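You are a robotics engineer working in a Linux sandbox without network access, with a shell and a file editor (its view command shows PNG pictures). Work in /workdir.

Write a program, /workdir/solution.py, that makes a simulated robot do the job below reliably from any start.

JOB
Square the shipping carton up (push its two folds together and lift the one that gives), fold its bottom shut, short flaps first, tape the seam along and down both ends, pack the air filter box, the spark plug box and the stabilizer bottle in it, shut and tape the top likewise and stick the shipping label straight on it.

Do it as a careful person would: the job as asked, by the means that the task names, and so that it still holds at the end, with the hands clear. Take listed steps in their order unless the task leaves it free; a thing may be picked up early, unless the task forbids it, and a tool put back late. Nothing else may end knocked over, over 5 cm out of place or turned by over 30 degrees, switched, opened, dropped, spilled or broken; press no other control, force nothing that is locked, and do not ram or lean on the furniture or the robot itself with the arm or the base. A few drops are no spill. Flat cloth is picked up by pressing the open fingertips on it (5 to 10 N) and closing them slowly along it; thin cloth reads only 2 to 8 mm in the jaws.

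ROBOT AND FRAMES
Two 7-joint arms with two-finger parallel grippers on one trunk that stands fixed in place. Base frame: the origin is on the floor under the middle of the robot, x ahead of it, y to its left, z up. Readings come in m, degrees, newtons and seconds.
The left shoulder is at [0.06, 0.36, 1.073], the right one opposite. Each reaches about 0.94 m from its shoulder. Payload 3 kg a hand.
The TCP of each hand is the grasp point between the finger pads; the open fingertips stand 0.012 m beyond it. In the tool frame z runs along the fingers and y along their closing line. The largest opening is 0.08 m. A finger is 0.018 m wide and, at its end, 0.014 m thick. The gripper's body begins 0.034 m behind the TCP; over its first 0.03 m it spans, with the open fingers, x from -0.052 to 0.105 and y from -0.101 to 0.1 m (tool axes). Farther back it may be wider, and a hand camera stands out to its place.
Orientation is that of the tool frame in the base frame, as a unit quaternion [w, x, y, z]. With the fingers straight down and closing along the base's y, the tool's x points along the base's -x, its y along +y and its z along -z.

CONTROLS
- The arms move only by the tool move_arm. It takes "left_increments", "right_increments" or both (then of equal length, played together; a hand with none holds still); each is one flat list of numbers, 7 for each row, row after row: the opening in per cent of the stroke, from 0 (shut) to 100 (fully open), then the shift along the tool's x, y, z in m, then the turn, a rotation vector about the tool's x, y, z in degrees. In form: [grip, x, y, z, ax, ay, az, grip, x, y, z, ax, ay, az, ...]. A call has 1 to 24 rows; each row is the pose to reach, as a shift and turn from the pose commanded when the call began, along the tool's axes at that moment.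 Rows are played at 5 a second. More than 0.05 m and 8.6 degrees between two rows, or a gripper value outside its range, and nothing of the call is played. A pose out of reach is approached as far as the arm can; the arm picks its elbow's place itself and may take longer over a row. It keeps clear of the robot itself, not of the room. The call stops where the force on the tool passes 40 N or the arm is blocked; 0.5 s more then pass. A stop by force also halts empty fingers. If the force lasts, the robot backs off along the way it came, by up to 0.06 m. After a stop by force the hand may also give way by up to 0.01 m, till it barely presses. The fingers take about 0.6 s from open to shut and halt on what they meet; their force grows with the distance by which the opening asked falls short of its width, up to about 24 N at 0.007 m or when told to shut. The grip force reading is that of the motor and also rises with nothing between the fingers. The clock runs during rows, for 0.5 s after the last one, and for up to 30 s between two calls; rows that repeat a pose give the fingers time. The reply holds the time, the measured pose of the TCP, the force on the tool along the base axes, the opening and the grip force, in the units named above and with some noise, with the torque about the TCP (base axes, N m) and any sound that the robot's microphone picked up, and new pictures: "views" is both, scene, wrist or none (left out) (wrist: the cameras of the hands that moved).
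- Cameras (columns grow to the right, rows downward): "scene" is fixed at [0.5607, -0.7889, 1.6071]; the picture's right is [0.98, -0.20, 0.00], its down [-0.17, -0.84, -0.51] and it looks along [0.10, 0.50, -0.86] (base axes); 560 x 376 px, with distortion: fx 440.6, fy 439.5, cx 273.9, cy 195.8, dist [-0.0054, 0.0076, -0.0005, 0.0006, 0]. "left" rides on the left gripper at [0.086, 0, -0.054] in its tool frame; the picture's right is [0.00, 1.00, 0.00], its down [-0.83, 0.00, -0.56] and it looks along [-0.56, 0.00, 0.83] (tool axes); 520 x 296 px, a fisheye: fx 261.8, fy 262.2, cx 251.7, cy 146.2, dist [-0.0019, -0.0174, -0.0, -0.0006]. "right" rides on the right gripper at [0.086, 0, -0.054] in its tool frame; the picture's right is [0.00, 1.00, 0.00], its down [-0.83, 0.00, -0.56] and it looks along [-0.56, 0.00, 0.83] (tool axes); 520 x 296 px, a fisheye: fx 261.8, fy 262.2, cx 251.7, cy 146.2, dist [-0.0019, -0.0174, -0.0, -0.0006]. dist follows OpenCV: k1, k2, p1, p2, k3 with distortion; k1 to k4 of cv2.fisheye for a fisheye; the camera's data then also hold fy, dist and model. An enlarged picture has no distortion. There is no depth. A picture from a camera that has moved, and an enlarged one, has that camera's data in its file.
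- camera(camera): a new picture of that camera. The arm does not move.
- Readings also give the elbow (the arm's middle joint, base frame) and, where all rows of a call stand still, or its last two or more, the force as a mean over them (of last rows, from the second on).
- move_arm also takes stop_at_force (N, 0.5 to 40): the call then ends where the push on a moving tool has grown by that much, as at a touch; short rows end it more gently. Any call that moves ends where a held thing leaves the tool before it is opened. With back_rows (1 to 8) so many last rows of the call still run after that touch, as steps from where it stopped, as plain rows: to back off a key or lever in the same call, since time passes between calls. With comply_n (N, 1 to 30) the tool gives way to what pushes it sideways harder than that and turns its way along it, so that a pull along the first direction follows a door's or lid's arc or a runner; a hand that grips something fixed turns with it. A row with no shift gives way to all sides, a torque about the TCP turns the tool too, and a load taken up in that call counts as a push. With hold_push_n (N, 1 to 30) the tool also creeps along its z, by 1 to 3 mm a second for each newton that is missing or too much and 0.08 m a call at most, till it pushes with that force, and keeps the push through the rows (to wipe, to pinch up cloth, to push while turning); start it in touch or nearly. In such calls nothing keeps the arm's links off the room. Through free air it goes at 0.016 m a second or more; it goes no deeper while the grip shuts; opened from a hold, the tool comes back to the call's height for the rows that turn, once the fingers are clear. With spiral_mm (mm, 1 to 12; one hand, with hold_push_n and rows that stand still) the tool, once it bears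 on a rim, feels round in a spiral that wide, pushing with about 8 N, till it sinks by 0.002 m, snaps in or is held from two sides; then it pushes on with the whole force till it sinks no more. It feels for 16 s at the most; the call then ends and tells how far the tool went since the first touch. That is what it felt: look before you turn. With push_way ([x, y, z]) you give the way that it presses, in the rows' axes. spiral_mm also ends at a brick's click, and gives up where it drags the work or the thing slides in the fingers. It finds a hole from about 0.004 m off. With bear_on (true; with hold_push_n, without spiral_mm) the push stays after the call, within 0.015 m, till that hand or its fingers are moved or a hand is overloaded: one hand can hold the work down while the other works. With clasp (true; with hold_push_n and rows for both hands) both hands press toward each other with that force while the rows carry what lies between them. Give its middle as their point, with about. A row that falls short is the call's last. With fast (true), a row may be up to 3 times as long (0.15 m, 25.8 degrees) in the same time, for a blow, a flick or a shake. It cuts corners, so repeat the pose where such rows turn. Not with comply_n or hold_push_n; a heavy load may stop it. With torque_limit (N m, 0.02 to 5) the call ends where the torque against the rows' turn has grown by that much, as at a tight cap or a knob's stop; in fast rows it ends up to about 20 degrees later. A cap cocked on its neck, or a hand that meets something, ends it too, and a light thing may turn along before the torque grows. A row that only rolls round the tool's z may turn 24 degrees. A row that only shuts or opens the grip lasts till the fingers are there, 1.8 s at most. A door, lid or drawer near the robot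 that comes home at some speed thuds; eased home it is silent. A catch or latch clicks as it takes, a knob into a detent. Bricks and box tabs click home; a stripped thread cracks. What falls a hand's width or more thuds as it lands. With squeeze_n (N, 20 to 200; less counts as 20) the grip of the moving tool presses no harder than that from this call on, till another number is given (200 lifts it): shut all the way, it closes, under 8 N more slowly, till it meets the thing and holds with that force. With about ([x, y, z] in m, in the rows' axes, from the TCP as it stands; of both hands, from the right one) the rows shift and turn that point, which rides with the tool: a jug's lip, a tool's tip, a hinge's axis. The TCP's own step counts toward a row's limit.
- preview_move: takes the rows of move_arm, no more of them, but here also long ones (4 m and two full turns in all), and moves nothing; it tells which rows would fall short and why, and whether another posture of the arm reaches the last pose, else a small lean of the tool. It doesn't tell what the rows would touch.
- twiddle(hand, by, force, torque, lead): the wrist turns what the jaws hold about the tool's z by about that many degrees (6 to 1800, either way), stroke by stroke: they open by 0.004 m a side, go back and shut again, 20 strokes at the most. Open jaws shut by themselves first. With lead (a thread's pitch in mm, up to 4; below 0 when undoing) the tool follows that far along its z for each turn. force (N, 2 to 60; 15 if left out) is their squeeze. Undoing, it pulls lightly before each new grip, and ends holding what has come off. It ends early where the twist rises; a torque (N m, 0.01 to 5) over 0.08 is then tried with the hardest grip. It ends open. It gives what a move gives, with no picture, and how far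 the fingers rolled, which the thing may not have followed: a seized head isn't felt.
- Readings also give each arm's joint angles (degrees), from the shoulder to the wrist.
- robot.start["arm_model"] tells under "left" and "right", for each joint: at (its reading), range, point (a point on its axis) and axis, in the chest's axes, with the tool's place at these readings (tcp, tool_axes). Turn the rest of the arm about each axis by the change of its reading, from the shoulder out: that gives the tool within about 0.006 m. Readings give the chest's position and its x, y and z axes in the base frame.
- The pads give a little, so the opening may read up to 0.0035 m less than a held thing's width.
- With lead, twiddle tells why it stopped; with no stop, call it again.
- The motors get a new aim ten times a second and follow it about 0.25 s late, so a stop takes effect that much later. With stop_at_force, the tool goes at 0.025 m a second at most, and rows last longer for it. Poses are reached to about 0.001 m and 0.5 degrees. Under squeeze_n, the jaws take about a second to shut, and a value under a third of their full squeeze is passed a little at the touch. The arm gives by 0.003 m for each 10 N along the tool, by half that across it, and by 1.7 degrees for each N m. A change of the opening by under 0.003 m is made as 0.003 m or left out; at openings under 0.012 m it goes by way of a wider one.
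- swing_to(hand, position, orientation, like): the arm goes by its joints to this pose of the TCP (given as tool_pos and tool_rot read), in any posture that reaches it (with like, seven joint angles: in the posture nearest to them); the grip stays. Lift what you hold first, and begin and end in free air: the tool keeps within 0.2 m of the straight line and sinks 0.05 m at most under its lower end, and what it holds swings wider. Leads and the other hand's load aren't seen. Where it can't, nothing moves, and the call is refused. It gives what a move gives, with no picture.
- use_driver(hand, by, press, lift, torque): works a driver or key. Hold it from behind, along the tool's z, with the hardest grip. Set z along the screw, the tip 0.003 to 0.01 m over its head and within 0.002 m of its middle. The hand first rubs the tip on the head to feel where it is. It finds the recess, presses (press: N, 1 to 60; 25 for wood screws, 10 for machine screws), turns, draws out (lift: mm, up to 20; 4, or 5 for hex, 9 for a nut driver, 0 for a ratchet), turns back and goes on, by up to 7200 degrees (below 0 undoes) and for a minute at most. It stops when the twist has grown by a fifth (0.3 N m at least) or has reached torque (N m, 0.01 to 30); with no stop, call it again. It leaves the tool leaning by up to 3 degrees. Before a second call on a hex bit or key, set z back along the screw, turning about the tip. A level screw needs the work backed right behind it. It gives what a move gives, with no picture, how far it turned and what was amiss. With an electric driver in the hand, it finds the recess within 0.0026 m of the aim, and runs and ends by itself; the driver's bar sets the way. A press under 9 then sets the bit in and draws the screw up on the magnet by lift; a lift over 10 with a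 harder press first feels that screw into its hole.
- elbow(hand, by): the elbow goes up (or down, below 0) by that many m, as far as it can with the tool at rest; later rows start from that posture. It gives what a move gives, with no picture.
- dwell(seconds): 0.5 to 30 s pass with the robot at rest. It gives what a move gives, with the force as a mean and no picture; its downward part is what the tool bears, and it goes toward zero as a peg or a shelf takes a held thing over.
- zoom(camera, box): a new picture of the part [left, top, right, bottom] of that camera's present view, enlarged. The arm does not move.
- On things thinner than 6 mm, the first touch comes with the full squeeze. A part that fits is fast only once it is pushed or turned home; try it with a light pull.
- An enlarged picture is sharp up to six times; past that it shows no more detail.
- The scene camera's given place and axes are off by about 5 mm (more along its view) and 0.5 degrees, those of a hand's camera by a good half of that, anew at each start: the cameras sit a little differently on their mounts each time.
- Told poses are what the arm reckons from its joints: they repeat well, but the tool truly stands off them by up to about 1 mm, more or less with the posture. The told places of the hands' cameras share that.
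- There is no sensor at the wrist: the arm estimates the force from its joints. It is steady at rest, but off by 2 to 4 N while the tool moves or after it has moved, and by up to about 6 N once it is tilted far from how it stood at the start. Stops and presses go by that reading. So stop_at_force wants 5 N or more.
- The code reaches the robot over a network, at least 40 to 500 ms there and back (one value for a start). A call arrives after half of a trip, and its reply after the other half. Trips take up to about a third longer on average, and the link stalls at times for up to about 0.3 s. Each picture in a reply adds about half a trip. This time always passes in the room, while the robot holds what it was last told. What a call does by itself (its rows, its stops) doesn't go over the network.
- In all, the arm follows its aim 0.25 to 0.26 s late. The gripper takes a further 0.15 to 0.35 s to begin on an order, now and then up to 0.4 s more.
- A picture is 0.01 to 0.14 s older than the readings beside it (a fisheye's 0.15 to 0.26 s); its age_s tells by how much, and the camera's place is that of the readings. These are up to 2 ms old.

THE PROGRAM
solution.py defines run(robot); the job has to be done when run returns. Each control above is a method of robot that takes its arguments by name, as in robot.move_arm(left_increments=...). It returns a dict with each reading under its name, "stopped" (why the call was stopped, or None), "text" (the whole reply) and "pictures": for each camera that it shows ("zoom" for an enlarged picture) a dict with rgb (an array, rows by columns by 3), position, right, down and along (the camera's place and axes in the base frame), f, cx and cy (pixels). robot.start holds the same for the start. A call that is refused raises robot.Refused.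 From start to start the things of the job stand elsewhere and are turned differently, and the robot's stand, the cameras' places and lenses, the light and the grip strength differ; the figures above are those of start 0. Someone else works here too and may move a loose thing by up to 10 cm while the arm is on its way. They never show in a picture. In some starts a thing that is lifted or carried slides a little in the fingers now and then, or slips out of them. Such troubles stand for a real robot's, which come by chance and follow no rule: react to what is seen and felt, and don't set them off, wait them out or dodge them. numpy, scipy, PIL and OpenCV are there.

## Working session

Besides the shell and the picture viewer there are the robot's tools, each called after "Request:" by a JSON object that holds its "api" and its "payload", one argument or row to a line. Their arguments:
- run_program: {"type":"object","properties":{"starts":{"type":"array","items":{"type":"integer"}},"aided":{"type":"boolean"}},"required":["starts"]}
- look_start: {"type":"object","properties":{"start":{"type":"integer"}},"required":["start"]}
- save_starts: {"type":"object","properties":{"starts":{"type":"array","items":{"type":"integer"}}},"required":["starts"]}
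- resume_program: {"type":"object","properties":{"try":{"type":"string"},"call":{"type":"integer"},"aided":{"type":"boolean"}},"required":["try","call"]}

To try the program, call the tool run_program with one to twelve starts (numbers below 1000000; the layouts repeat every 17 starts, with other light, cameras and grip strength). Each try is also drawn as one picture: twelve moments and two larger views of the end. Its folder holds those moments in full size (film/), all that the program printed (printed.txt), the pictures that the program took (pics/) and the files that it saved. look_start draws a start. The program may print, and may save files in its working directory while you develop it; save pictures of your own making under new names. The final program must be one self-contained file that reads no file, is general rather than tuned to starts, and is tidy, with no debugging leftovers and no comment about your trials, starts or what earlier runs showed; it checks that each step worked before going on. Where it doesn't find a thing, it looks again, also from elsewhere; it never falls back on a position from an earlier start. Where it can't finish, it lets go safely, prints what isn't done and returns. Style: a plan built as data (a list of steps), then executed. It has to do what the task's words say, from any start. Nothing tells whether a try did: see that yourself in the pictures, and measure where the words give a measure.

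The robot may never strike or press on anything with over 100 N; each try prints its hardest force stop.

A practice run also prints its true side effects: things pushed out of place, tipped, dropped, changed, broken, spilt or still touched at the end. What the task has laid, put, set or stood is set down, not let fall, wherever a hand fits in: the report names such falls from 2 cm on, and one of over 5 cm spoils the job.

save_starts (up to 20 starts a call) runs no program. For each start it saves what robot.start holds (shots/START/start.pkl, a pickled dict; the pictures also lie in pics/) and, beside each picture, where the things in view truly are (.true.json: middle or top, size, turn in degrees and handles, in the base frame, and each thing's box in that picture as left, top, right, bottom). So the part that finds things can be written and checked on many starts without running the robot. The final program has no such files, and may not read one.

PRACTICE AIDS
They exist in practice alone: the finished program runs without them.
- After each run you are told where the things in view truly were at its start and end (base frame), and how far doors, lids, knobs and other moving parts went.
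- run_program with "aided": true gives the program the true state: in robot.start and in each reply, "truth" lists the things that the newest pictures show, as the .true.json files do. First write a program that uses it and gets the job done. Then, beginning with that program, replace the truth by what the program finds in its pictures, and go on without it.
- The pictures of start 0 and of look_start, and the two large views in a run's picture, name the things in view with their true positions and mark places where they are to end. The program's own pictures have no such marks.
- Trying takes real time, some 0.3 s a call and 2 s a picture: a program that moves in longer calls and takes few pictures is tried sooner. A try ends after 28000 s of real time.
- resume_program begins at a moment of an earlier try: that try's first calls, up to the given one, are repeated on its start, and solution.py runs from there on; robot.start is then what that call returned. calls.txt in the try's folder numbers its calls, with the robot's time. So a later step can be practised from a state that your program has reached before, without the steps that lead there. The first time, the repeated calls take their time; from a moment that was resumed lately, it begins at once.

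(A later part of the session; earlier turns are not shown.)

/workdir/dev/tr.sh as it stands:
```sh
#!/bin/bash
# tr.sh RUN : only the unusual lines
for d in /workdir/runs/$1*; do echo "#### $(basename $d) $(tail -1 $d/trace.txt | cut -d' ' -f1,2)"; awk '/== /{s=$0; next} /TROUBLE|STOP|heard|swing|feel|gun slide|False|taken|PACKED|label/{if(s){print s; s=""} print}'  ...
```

Request:
{"api": "run_program", "payload": {
  "starts": [0,4,9,10],
  "aided": true
}}

```text
start 0: the program ran to its end; ended at 527 s after 195 calls; force stops 0; side effects: none; picture: runs/075_start0/film.png
truly, at the start (base frame, m): shipping carton middle [0.63, -0.319, 0.742], turned -74.0 degrees; air filter box middle [0.607, -0.07, 0.756], turned -45.0 degrees; shipping carton inside top [0.587, -0.332, 0.818], turned -74.0 degrees; spark plug box middle [0.814, -0.211, 0.753], turned -126.0 degrees; stabilizer bottle middle [0.684, 0.096, 0.779], turned -14.0 degrees; shipping label middle [0.725, -0.084, 0.815], turned -94.0 degrees; shipping carton back bottom flap middle [0.586, -0.488, 0.751], turned to 0.0 degrees (shut 90.0, open 0.0); shipping carton front bottom flap middle [0.544, -0.344, 0.742], turned to 0.0 degrees (shut 90.0, open 0.0); shipping carton left bottom flap middle [0.538, -0.309, 0.748], turned to 0.0 degrees (shut 90.0, open 0.0); label feeder middle [0.751, -0.086, 0.777], turned -94.0 degrees; shipping carton back wall middle [0.671, -0.463, 0.751], turned to 178.0 degrees (shut 90.0, open 0.0); shipping carton left wall middle [0.62, -0.286, 0.748], turned to 2.0 degrees (shut 90.0, open 0.0); shipping carton back top flap middle [0.757, -0.439, 0.751], turned to 0.0 degrees (shut 90.0, open 0.0); shipping carton front top flap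 middle [0.715, -0.295, 0.742], turned to 0.0 degrees (shut 90.0, open 0.0); shipping carton left top flap middle [0.702, -0.262, 0.748], turned to 0.0 degrees (shut 90.0, open 0.0)
truly, at the end (base frame, m): shipping carton middle [0.632, -0.383, 0.866], turned 1.0 degrees; air filter box middle [0.612, 0.2, 0.756], turned -1.0 degrees; spark plug box middle [0.587, 0.075, 0.753], turned -124.0 degrees; stabilizer bottle middle [0.684, 0.096, 0.779], turned -14.0 degrees; shipping label middle [0.725, -0.084, 0.815], turned -94.0 degrees; shipping carton front bottom flap middle [0.631, -0.353, 0.94], turned to 53.1 degrees (shut 90.0, open 0.0); shipping carton back bottom flap middle [0.633, -0.26, 0.94], turned to 53.2 degrees (shut 90.0, open 0.0); shipping carton left bottom flap middle [0.558, -0.308, 0.915], turned to 87.9 degrees (shut 90.0, open 0.0); shipping carton back wall middle [0.632, -0.23, 0.866], turned to 91.0 degrees (shut 90.0, open 0.0); shipping carton left wall middle [0.52, -0.308, 0.866], turned to 89.0 degrees (shut 90.0, open 0.0); shipping carton right bottom flap middle [0.706, -0.305, 0.915], turned to 87.9 degrees (shut 90.0, open 0.0); shipping carton front top flap middle [0.632, -0.383, 0.778], turned to 0.4 degrees (shut 90.0, open 0.0); shipping carton back top flap middle [0.632, -0.231, 0.778], turned to 1.3 degrees (shut 90.0, open 0.0); shipping carton right wall middle [0.744, -0.305, 0.866], turned to 89.0 degrees (shut 90.0, open 0.0); shipping carton left top flap middle [0.52, -0.308, 0.782], turned to -0.0 degrees (shut 90.0, open 0.0)
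truly, parts that move: shipping carton back bottom flap turns from 90 (shut) to 0 (open) degrees: 0 at the start, 0 to 90.3 on the way, 53.2 at the end; shipping carton front bottom flap turns from 90 (shut) to 0 (open) degrees: 0 at the start, -1 to 90.1 on the way, 53.1 at the end; shipping carton left bottom flap turns from 90 (shut) to 0 (open) degrees: 0 at the start, 0 to 141.2 on the way, 87.9 at the end; shipping carton back wall turns from 90 (shut) to 0 (open) degrees: 178 at the start, 45.5 to 178 on the way, 91 at the end; shipping carton left wall turns from 90 (shut) to 0 (open) degrees: 2 at the start, 2 to 134.5 on the way, 89 at the end; shipping carton back top flap turns from 90 (shut) to 0 (open) degrees: 0 at the start, 0 to 1.3 on the way, 1.3 at the end; shipping carton front top flap turns from 90 (shut) to 0 (open) degrees: 0 at the start, 0 to 1.2 on the way, 0.4 at the end; shipping carton left top flap turns from 90 (shut) to 0 (open) degrees: 0 at the start, 0 to 0 on the way, -0 at the end
Trouble with 'tape the bottom seam': the tape gun does not meet the carton
Trouble with 'tape the bottom seam': the right arm stopped short (stopped in row 5 (right hand): the held thing left the tool; the commanded pose is now the measured one)
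Trouble with 'tape the bottom seam': the tape gun is not where it was
Trouble with 'tape the bottom seam': the tape gun is not where it was
Trouble with 'tape the bottom seam': the tape gun is not where it was
Not done: tape the bottom seam; tip it on one end; stand it on its bottom; spread the short top flaps; turn the carton for packing; spread the long top flaps; pack the air filter box; pack the spark plug box; pack the stabilizer bottle; raise the long top flaps; turn the carton to fold the short top flaps; fold the short top flaps in; turn the carton to fold the long top flaps; fold the long top flaps over them; tape the top seam; lay the label on the top; press the label down; take the hands away

start 4: the program ran to its end; ended at 1346 s after 473 calls; force stops 0; side effects: none; picture: runs/075_start4/film.png
truly, at the start (base frame, m): shipping carton middle [0.713, -0.357, 0.742], turned -77.0 degrees; air filter box middle [0.696, -0.135, 0.756], turned 172.0 degrees; shipping carton inside top [0.669, -0.367, 0.818], turned -77.0 degrees; spark plug box middle [0.712, 0.063, 0.753], turned 16.0 degrees; stabilizer bottle middle [0.631, -0.03, 0.779], turned -91.0 degrees; shipping label middle [0.829, -0.072, 0.815], turned -114.0 degrees; shipping carton back bottom flap middle [0.66, -0.523, 0.751], turned to 0.0 degrees (shut 90.0, open 0.0); shipping carton front bottom flap middle [0.626, -0.377, 0.742], turned to 0.0 degrees (shut 90.0, open 0.0); shipping carton left bottom flap middle [0.622, -0.341, 0.748], turned to 0.0 degrees (shut 90.0, open 0.0); shipping carton right bottom flap middle [0.672, -0.556, 0.744], turned to -0.0 degrees (shut 90.0, open 0.0); shipping carton back wall middle [0.747, -0.503, 0.751], turned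 to 178.0 degrees (shut 90.0, open 0.0); shipping carton left wall middle [0.705, -0.322, 0.748], turned to 2.0 degrees (shut 90.0, open 0.0); shipping carton right wall middle [0.754, -0.537, 0.744], turned to 2.0 degrees (shut 90.0, open 0.0)
truly, at the end (base frame, m): shipping carton middle [0.653, -0.166, 0.792], turned 5.0 degrees; shipping label middle [0.658, -0.207, 0.845], turned -86.0 degrees; pawl block middle [0.69, 0.415, 0.748], turned -90.0 degrees
truly, parts that move: shipping carton back bottom flap turns from 90 (shut) to 0 (open) degrees: 0 at the start, -0.3 to 90.3 on the way, 90 at the end; shipping carton front bottom flap turns from 90 (shut) to 0 (open) degrees: 0 at the start, -1.8 to 90.3 on the way, 90 at the end; shipping carton left bottom flap turns from 90 (shut) to 0 (open) degrees: 0 at the start, 0 to 141.3 on the way, 89.7 at the end; shipping carton right bottom flap turns from 90 (shut) to 0 (open) degrees: -0 at the start, -0 to 142.2 on the way, 89.7 at the end; shipping carton back wall turns from 90 (shut) to 0 (open) degrees: 178 at the start, 45 to 178 on the way, 90.3 at the end; shipping carton left wall turns from 90 (shut) to 0 (open) degrees: 2 at the start, 2 to 135 on the way, 89.7 at the end; shipping carton right wall turns from 90 (shut) to 0 (open) degrees: 2 at the start, 2 to 135 on the way, 89.7 at the end; shipping carton left top flap turns from 90 (shut) to 0 (open) degrees: 0 at the start, -84.7 to 140.9 on the way, 90 at the end
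Done.

start 9: the program ran to its end; ended at 682 s after 272 calls; force stops 0; side effects: none; picture: runs/075_start9/film.png
truly, at the start (base frame, m): shipping carton middle [0.694, -0.316, 0.742], turned -73.0 degrees; air filter box middle [0.688, -0.075, 0.756], turned 94.0 degrees; shipping carton inside top [0.652, -0.33, 0.818], turned -73.0 degrees; spark plug box middle [0.92, -0.175, 0.753], turned -134.0 degrees; stabilizer bottle middle [0.676, 0.045, 0.779], turned -7.0 degrees; shipping label middle [0.79, 0.017, 0.815], turned -82.0 degrees; shipping carton left bottom flap middle [0.603, -0.308, 0.748], turned to 0.0 degrees (shut 90.0, open 0.0); shipping carton front bottom flap middle [0.609, -0.343, 0.742], turned to 0.0 degrees (shut 90.0, open 0.0); shipping carton left wall middle [0.684, -0.283, 0.748], turned to 2.0 degrees (shut 90.0, open 0.0); shipping carton back bottom flap middle [0.654, -0.486, 0.751], turned to 0.0 degrees (shut 90.0, open 0.0); shipping carton right bottom flap middle [0.668, -0.518, 0.744], turned to -0.0 degrees (shut 90.0, open 0.0); shipping carton back wall middle [0.739, -0.459, 0.751], turned to 178.0 degrees (shut 90.0, open 0.0); shipping carton left top flap middle [0.765, -0.258, 0.748], turned to 0.0 degrees (shut 90.0, open 0.0); shipping carton right wall middle [0.749, -0.493, 0.744], turned to 2.0 degrees (shut 90.0, open 0.0); shipping carton front top flap middle [0.779, -0.29, 0.742], turned to 0.0 degrees (shut 90.0, open 0.0); shipping carton back top flap middle [0.824, -0.433, 0.751], turned to 0.0 degrees (shut 90.0, open 0.0)
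truly, at the end (base frame, m): shipping carton middle [0.667, -0.306, 0.866], turned -1.0 degrees; air filter box middle [0.635, 0.174, 0.756], turned 93.0 degrees; shipping carton inside top [0.668, -0.229, 0.911], turned -1.0 degrees; spark plug box middle [0.71, 0.198, 0.753], turned -90.0 degrees; stabilizer bottle middle [0.676, 0.045, 0.779], turned -7.0 degrees; shipping label middle [0.79, 0.017, 0.815], turned -82.0 degrees; shipping carton front bottom flap middle [0.668, -0.268, 0.917], turned to 90.2 degrees (shut 90.0, open 0.0); shipping carton back bottom flap middle [0.67, -0.19, 0.917], turned to 90.3 degrees (shut 90.0, open 0.0); shipping carton left bottom flap middle [0.595, -0.229, 0.913], turned to 90.0 degrees (shut 90.0, open 0.0); shipping carton back wall middle [0.67, -0.152, 0.866], turned to 90.6 degrees (shut 90.0, open 0.0); shipping carton left wall middle [0.557, -0.228, 0.866], turned to 89.4 degrees (shut 90.0, open 0.0); shipping carton right bottom flap middle [0.742, -0.23, 0.913], turned to 90.0 degrees (shut 90.0, open 0.0); shipping carton front top flap middle [0.667, -0.305, 0.778], turned to 1.2 degrees (shut 90.0, open 0.0); shipping carton back top flap middle [0.67, -0.153, 0.778], turned to 1.3 degrees (shut 90.0, open 0.0); shipping carton left top flap middle [0.557, -0.228, 0.782], turned to -0.0 degrees (shut 90.0, open 0.0)
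truly, parts that move: shipping carton left bottom flap turns from 90 (shut) to 0 (open) degrees: 0 at the start, 0 to 141.8 on the way, 90 at the end; shipping carton front bottom flap turns from 90 (shut) to 0 (open) degrees: 0 at the start, -1.6 to 90.3 on the way, 90.2 at the end; shipping carton left wall turns from 90 (shut) to 0 (open) degrees: 2 at the start, 2 to 134.8 on the way, 89.4 at the end; shipping carton back bottom flap turns from 90 (shut) to 0 (open) degrees: 0 at the start, -1.1 to 90.3 on the way, 90.3 at the end; shipping carton right bottom flap turns from 90 (shut) to 0 (open) degrees: -0 at the start, -0 to 141.2 on the way, 90 at the end; shipping carton back wall turns from 90 (shut) to 0 (open) degrees: 178 at the start, 45.2 to 178 on the way, 90.6 at the end; shipping carton left top flap turns from 90 (shut) to 0 (open) degrees: 0 at the start, 0 to 0 on the way, -0 at the end; shipping carton right wall turns from 90 (shut) to 0 (open) degrees: 2 at the start, 2 to 134.8 on the way, 89.4 at the end
Trouble with 'clear a place to work': the right arm stopped short (stopped in row 6 (right hand): the held thing left the tool; the commanded pose is now the measured one)
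Trouble with 'tape the bottom seam': the tape gun does not meet the carton
Trouble with 'tape the bottom seam': the tape does not run from wall to wall
Trouble with 'tape the bottom seam': the right arm stopped short (stopped in row 4 (right hand): the held thing left the tool; the commanded pose is now the measured one)
Trouble with 'tape the bottom seam': the tape gun is not where it was
Trouble with 'tape the bottom seam': the tape gun is not where it was
Not done: tape the bottom seam; tip it on one end; stand it on its bottom; spread the short top flaps; turn the carton for packing; spread the long top flaps; pack the air filter box; pack the spark plug box; pack the stabilizer bottle; raise the long top flaps; turn the carton to fold the short top flaps; fold the short top flaps in; turn the carton to fold the long top flaps; fold the long top flaps over them; tape the top seam; lay the label on the top; press the label down; take the hands away

start 10: the program ran to its end; ended at 750 s after 307 calls; force stops 0; side effects: pk carton back top is still touched; picture: runs/075_start10/film.png
truly, at the start (base frame, m): shipping carton middle [0.71, -0.28, 0.742], turned -90.0 degrees; air filter box middle [0.805, 0.106, 0.756], turned 30.0 degrees; shipping carton inside top [0.665, -0.28, 0.818], turned -90.0 degrees; spark plug box middle [0.739, -0.017, 0.753], turned -20.0 degrees; stabilizer bottle middle [0.67, 0.096, 0.779], turned -91.0 degrees; shipping label middle [0.85, -0.025, 0.815], turned -90.0 degrees; shipping carton back bottom flap middle [0.621, -0.43, 0.751], turned to 0.0 degrees (shut 90.0, open 0.0); shipping carton right bottom flap middle [0.625, -0.465, 0.744], turned to -0.0 degrees (shut 90.0, open 0.0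); shipping carton front bottom flap middle [0.621, -0.28, 0.742], turned to 0.0 degrees (shut 90.0, open 0.0); shipping carton left bottom flap middle [0.625, -0.245, 0.748], turned to 0.0 degrees (shut 90.0, open 0.0); shipping carton back wall middle [0.71, -0.43, 0.751], turned to 178.0 degrees (shut 90.0, open 0.0); shipping carton right wall middle [0.71, -0.465, 0.744], turned to 2.0 degrees (shut 90.0, open 0.0); shipping carton left wall middle [0.71, -0.245, 0.748], turned to 2.0 degrees (shut 90.0, open 0.0)
truly, at the end (base frame, m): shipping carton middle [0.658, -0.134, 0.792], turned 0.0 degrees; air filter box middle [0.619, -0.221, 0.763], turned -90.0 degrees; shipping carton inside top [0.658, -0.21, 0.748], turned 0.0 degrees; spark plug box middle [0.702, -0.221, 0.76], turned 89.0 degrees; stabilizer bottle middle [0.668, -0.216, 0.783], turned 178.0 degrees; shipping label middle [0.85, -0.025, 0.815], turned -90.0 degrees; shipping carton back top flap middle [0.658, -0.295, 0.88], turned to -11.6 degrees (shut 90.0, open 0.0); shipping carton front top flap middle [0.658, -0.116, 0.877], turned to -27.1 degrees (shut 90.0, open 0.0); shipping carton right top flap middle [0.797, -0.211, 0.866], turned to -45.1 degrees (shut 90.0, open 0.0); shipping carton left top flap middle [0.519, -0.21, 0.866], turned to -45.6 degrees (shut 90.0, open 0.0); shipping carton back wall middle [0.658, -0.287, 0.792], turned to 90.1 degrees (shut 90.0, open 0.0); shipping carton right wall middle [0.77, -0.211, 0.792], turned to 89.9 degrees (shut 90.0, open 0.0); shipping carton left wall middle [0.546, -0.21, 0.792], turned to 89.9 degrees (shut 90.0, open 0.0); shipping carton right bottom flap middle [0.732, -0.211, 0.746], turned to 89.8 degrees (shut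 90.0, open 0.0); shipping carton back bottom flap middle [0.658, -0.249, 0.742], turned to 90.1 degrees (shut 90.0, open 0.0); shipping carton left bottom flap middle [0.584, -0.21, 0.746], turned to 89.8 degrees (shut 90.0, open 0.0)
truly, parts that move: shipping carton back bottom flap turns from 90 (shut) to 0 (open) degrees: 0 at the start, -1.4 to 90.3 on the way, 90.1 at the end; shipping carton right bottom flap turns from 90 (shut) to 0 (open) degrees: -0 at the start, -0 to 143.3 on the way, 89.8 at the end; shipping carton front bottom flap turns from 90 (shut) to 0 (open) degrees: 0 at the start, -2.1 to 90.3 on the way, 90.2 at the end; shipping carton left bottom flap turns from 90 (shut) to 0 (open) degrees: 0 at the start, 0 to 140.9 on the way, 89.8 at the end; shipping carton back wall turns from 90 (shut) to 0 (open) degrees: 178 at the start, 45.1 to 178 on the way, 90.1 at the end; shipping carton right wall turns from 90 (shut) to 0 (open) degrees: 2 at the start, 2 to 134.9 on the way, 89.9 at the end; shipping carton left wall turns from 90 (shut) to 0 (open) degrees: 2 at the start, 2 to 134.9 on the way, 89.9 at the end; shipping carton back top flap turns from 90 (shut) to 0 (open) degrees: 0 at the start, -87.8 to 1.7 on the way, -11.6 at the end
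Trouble with 'raise the long top flaps': the left and right arm stopped short (stopped in row 13 (left hand): the arm was blocked (arm near the other arm); the commanded pose is now the measured one)
Trouble with 'raise the long top flaps': the left arm stopped short (out of reach)
Trouble with 'raise the long top flaps': the left arm stopped short (out of reach)
Trouble with 'raise the long top flaps': the left arm stopped short (out of reach)
Trouble with 'raise the long top flaps': the left arm stopped short (out of reach)
Not done: raise the long top flaps; turn the carton to fold the short top flaps; fold the short top flaps in; turn the carton to fold the long top flaps; fold the long top flaps over them; tape the top seam; lay the label on the top; press the label down; take the hands away
```

```bash
cd /workdir; dev/tr.sh 075 150
```

```text
#### 075_start0 194 526.1
[0 0s] == 0 look the table over
[16 34s] == 1 clear a place to work
[22 77s] taken gap 25.0 18.2
[24 84s] TROUBLE swing_to was refused: it found no way there; nothing moved
[25 92s] swing right [ -46. 16. 89. 118. -16. 47. -186.] -> [ -46. 18. 90. 117. -19. 48. -183.]
[41 129s] taken gap 52.5 17.9
[129 374s] == 8 tape the bottom seam
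[135 387s] taken gap 22.0 24.2
[140 401s] gun slide [0. 0. 0.] turn [ 0. -1.5 0. ] (array([-1.4, 0.6, -1.2]), 92)
[156 424s] TROUBLE the tape gun does not meet the carton
[160 436s] ** heard: snap
[161 437s] ** heard: thud
[161 437s] STOP  5 (right hand): the held thing left the tool [array([ 0., -0., 1.]), array([-0., 2., 0.])]
[161 437s] TROUBLE the right arm stopped short ( 5 (right hand): the held thing left the tool 
[169 452s] confirm False 0.19 moved[0. 0. 0.] tape gun c[ 0.7575 -0.6917 0.769 ] yaw14
[171 484s] confirm False 0.31 moved[0. 0. 0.] tape gun c[ 0.7888 -0.8576 0.769 ] yaw-26 ERR[-7.2 4.4 2. ] tyaw-2.0 tilt176
[171 484s] TROUBLE the tape gun is not where it was
[179 499s] confirm False 0.36 moved[0. 0. 0.] tape gun c[ 0.7904 -0.8606 0.769 ] yaw-27 ERR[-5.6 1.4 2. ] tyaw-2.0 tilt176
[179 499s] TROUBLE the tape gun is not where it was
[188 516s] confirm False 0.35 moved[0. 0. 0.] tape gun c[ 0.7929 -0.8611 0.769 ] yaw-28 ERR[-3.1 0.9 2. ] tyaw-2.0 tilt176
[188 516s] TROUBLE the tape gun is not where it was
#### 075_start10 307 750.0
[0 0s] == 0 look the table over
[16 34s] == 1 clear a place to work
[23 80s] taken gap 25.3 18.2
[35 102s] taken gap 24.8 16.9
[123 339s] == 8 tape the bottom seam
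[129 352s] taken gap 22.1 41.2
[133 365s] gun slide [0. 0. 0.] turn [0. 0.5 0. ] (array([-1.8, -1.6, -0.7]), 90)
[144 382s] feel 19.5 [ 4. 0. -4.]
[151 393s] feel 7.3 [-3. 0. 3.]
[161 424s] feel 7.5 [-6. -0. -4.]
[164 431s] ** heard: snap
[176 455s] == 9 tip it on one end
[178 462s] swing left [ 57. 5. -24. 126. 117. 50. 4.] -> [ 52. 5. -19. 126. 116. 50. 4.]
[238 599s] == 14 pack the air filter box
[244 613s] taken gap 55.0 19.3
[259 644s] taken gap 52.5 17.8
[266 661s] sought PACKED air filter box c[ 0.6182 -0.2201 0.7626] yaw90 ERR[-0.8 0.9 -0.4] tyaw-90.0 tilt0
[266 661s] == 15 pack the spark plug box
[273 677s] taken gap 25.3 17.7
[280 693s] sought PACKED spark plug box c[ 0.7033 -0.2207 0.7596] yaw89 ERR[ 1.3 0.3 -0.4] tyaw89.0 tilt0
[280 693s] == 16 pack the stabilizer bottle
[286 706s] taken gap 25.0 18.2
[292 720s] sought PACKED stabilizer bottle c[ 0.6682 -0.2164 0.7861] yaw4 ERR[ 0.2 -0.4 3.1] tyaw178.0 tilt0
[292 720s] == 17 raise the long top flaps
[297 737s] STOP  13 (left hand): the arm was blocked (arm near the other arm) [array([ 0., -0., 2.]), array([-0., 0., -1.])]
[297 737s] TROUBLE the left and right arm stopped short ( 13 (left hand): the arm was blocked (arm near the other arm) 
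[299 740s] TROUBLE the left arm stopped short (out of reach)
[301 742s] TROUBLE the left arm stopped short (out of reach)
[303 745s] TROUBLE the left arm stopped short (out of reach)
[305 748s] TROUBLE the left arm stopped short (out of reach)
[307 750s] TROUBLE the left arm stopped short (out of reach)
#### 075_start4 473 1346.2
[0 0s] == 0 look the table over
[16 42s] == 1 clear a place to work
[23 88s] taken gap 52.5 17.4
[35 121s] taken gap 24.8 17.3
[123 398s] == 8 tape the bottom seam
[129 413s] taken gap 22.0 25.2
[139 433s] taken gap 22.0 26.2
[143 448s] gun slide [1.5 0. 0. ] turn [ 0. -0.5 0. ] (array([-1.9, -0.7, 2.1]), 90)
[154 469s] feel 18.0 [ 6. -3. -2.]
[161 483s] feel 5.9 [ 3. -4. 6.]
[172 520s] feel 10.5 [-6. -3. 1.]
[175 528s] ** heard: snap
[189 561s] taken gap 22.0 26.1
[256 742s] == 14 pack the air filter box
[263 765s] taken gap 52.5 17.3
[269 781s] sought PACKED air filter box c[ 0.6152 -0.244 0.7626] yaw90 ERR[-0.8 -1. -0.4] tyaw90.0 tilt0
[269 781s] == 15 pack the spark plug box
[275 797s] taken gap 25.3 17.4
[281 814s] sought PACKED spark plug box c[ 0.7082 -0.2441 0.7596] yaw86 ERR[ 6.2 -1.1 -0.4] tyaw-92.0 tilt0
[281 814s] == 16 pack the stabilizer bottle
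[288 833s] taken gap 24.8 17.3
[302 868s] taken gap 24.8 17.6
[308 884s] sought PACKED stabilizer bottle c[ 0.6687 -0.2387 0.7861] yaw-5 ERR[ 0.7 -1.7 3.1] tyaw-179.0 tilt0
[371 1071s] == 22 tape the top seam
[377 1086s] taken gap 22.0 26.6
[387 1107s] taken gap 22.0 26.1
[391 1121s] gun slide [-1.5 0. 0. ] turn [0. 0. 0.] (array([-2. , -0.7, -0.2]), 90)
[402 1143s] feel 18.0 [ 6. -4. -2.]
[408 1155s] feel 6.0 [ 1. -5. 5.]
[421 1196s] feel 12.0 [-6. -4. -0.]
[424 1204s] ** heard: snap
[438 1236s] taken gap 22.0 25.8
[447 1254s] == 23 lay the label on the top
[449 1258s] confirm True 1.62 moved[-0.1 -0.3 0. ] label feeder c[ 0.8277 -0.0728 0.815 ] yaw-24 ERR[-1.3 -0.8 0. ] tyaw-114.0 tilt0
[449 1258s] sought label feeder c[ 0.8277 -0.0728 0.815 ] yaw-24 ERR[-1.3 -0.8 0. ] tyaw-114.0 tilt0
#### 075_start9 272 681.6
[0 0s] == 0 look the table over
[16 35s] == 1 clear a place to work
[23 81s] STOP  6 (right hand): the held thing left the tool [array([-0., 2., -0.]), array([-2., 0., 1.])]
[23 81s] TROUBLE the right arm stopped short ( 6 (right hand): the held thing left the tool 
[36 115s] taken gap 51.4 21.7
[48 144s] taken gap 25.0 21.8
[135 384s] == 8 tape the bottom seam
[141 395s] taken gap 22.0 22.0
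[151 411s] taken gap 22.0 21.7
[155 424s] gun slide [-1.5 0. 0. ] turn [ 0. -4. 0.] (array([-2.2, -0.1, 0.7]), 94)
[170 446s] TROUBLE the tape gun does not meet the carton
[174 458s] ** heard: snap
[177 464s] STOP  5 (right hand):  changed by as much as was asked [array([0., 5., 2.]), array([-2., -0., -3.])]
[190 492s] taken gap 22.0 21.8
[195 507s] gun slide [1.5 0. 0. ] turn [ 0. -4.5 0. ] (array([-2.7, -0.1, 1.3]), 94)
[201 516s] feel 10.5 [ 4. -0. -2.]
[208 528s] feel 7.3 [-0. -1. 8.]
[221 564s] feel 13.5 [-6. 0. -0.]
[224 570s] ** heard: snap
[229 583s] STOP  5 (right hand):  changed by as much as was asked [array([ 1., 1., -1.]), array([-3., 1., -2.])]
[235 594s] TROUBLE the tape does not run from wall to wall
[245 611s] taken gap 22.0 21.8
[248 621s] STOP  4 (right hand): the held thing left the tool [array([-2., 4., 3.]), array([-3., 1., -0.])]
[248 621s] TROUBLE the right arm stopped short ( 4 (right hand): the held thing left the tool 
[256 636s] confirm False 0.21 moved[0. 0. 0.] tape gun c[ 0.8599 -0.6016 0.769 ] yaw-6
[258 653s] confirm False 0.27 moved[0. 0. 0.] tape gun c[ 0.8312 -0.7057 0.769 ] yaw-22 ERR[ -7.8 -23.7 -17. ] tyaw16.0 tilt90
[258 653s] TROUBLE the tape gun is not where it was
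[264 663s] confirm False 0.58 moved[0. 0. 0.] tape gun c[ 0.8312 -0.7057 0.769 ] yaw-22
[266 671s] confirm False 0.30 moved[0. 0. 0.] tape gun c[ 0.8322 -0.7084 0.769 ] yaw-22 ERR[ -6.8 -26.4 -17. ] tyaw16.0 tilt90
[266 671s] TROUBLE the tape gun is not where it was
[272 682s] confirm False 0.60 moved[0. 0. 0.] tape gun c[ 0.8322 -0.7084 0.769 ] yaw-22
```

View /workdir/runs/075_start4/film.png

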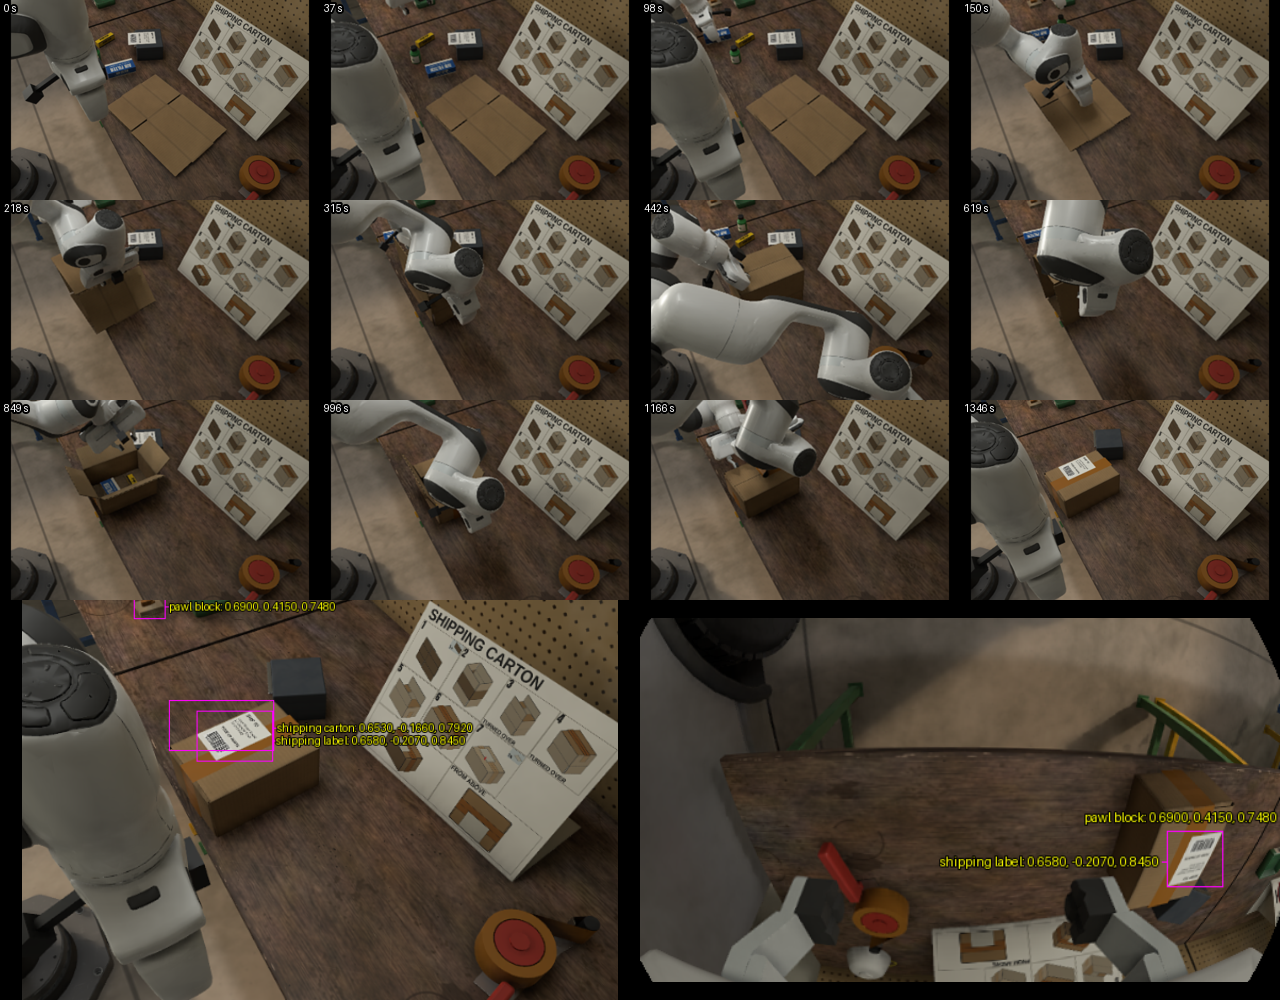

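```bash
cd /workdir; ls; wc -l src/*
```

```text
bak
build.py
dev
mk.py
old
pics
runs
shots
solution.py
src
start0
v
   150 src/a_base.py
   350 src/c_arm.py
    89 src/d_carton.py
   265 src/f_sight.py
   151 src/g_things.py
   290 src/h_moves.py
    93 src/i_places.py
   165 src/j_bench.py
   509 src/k_job.py
  2062 total
```

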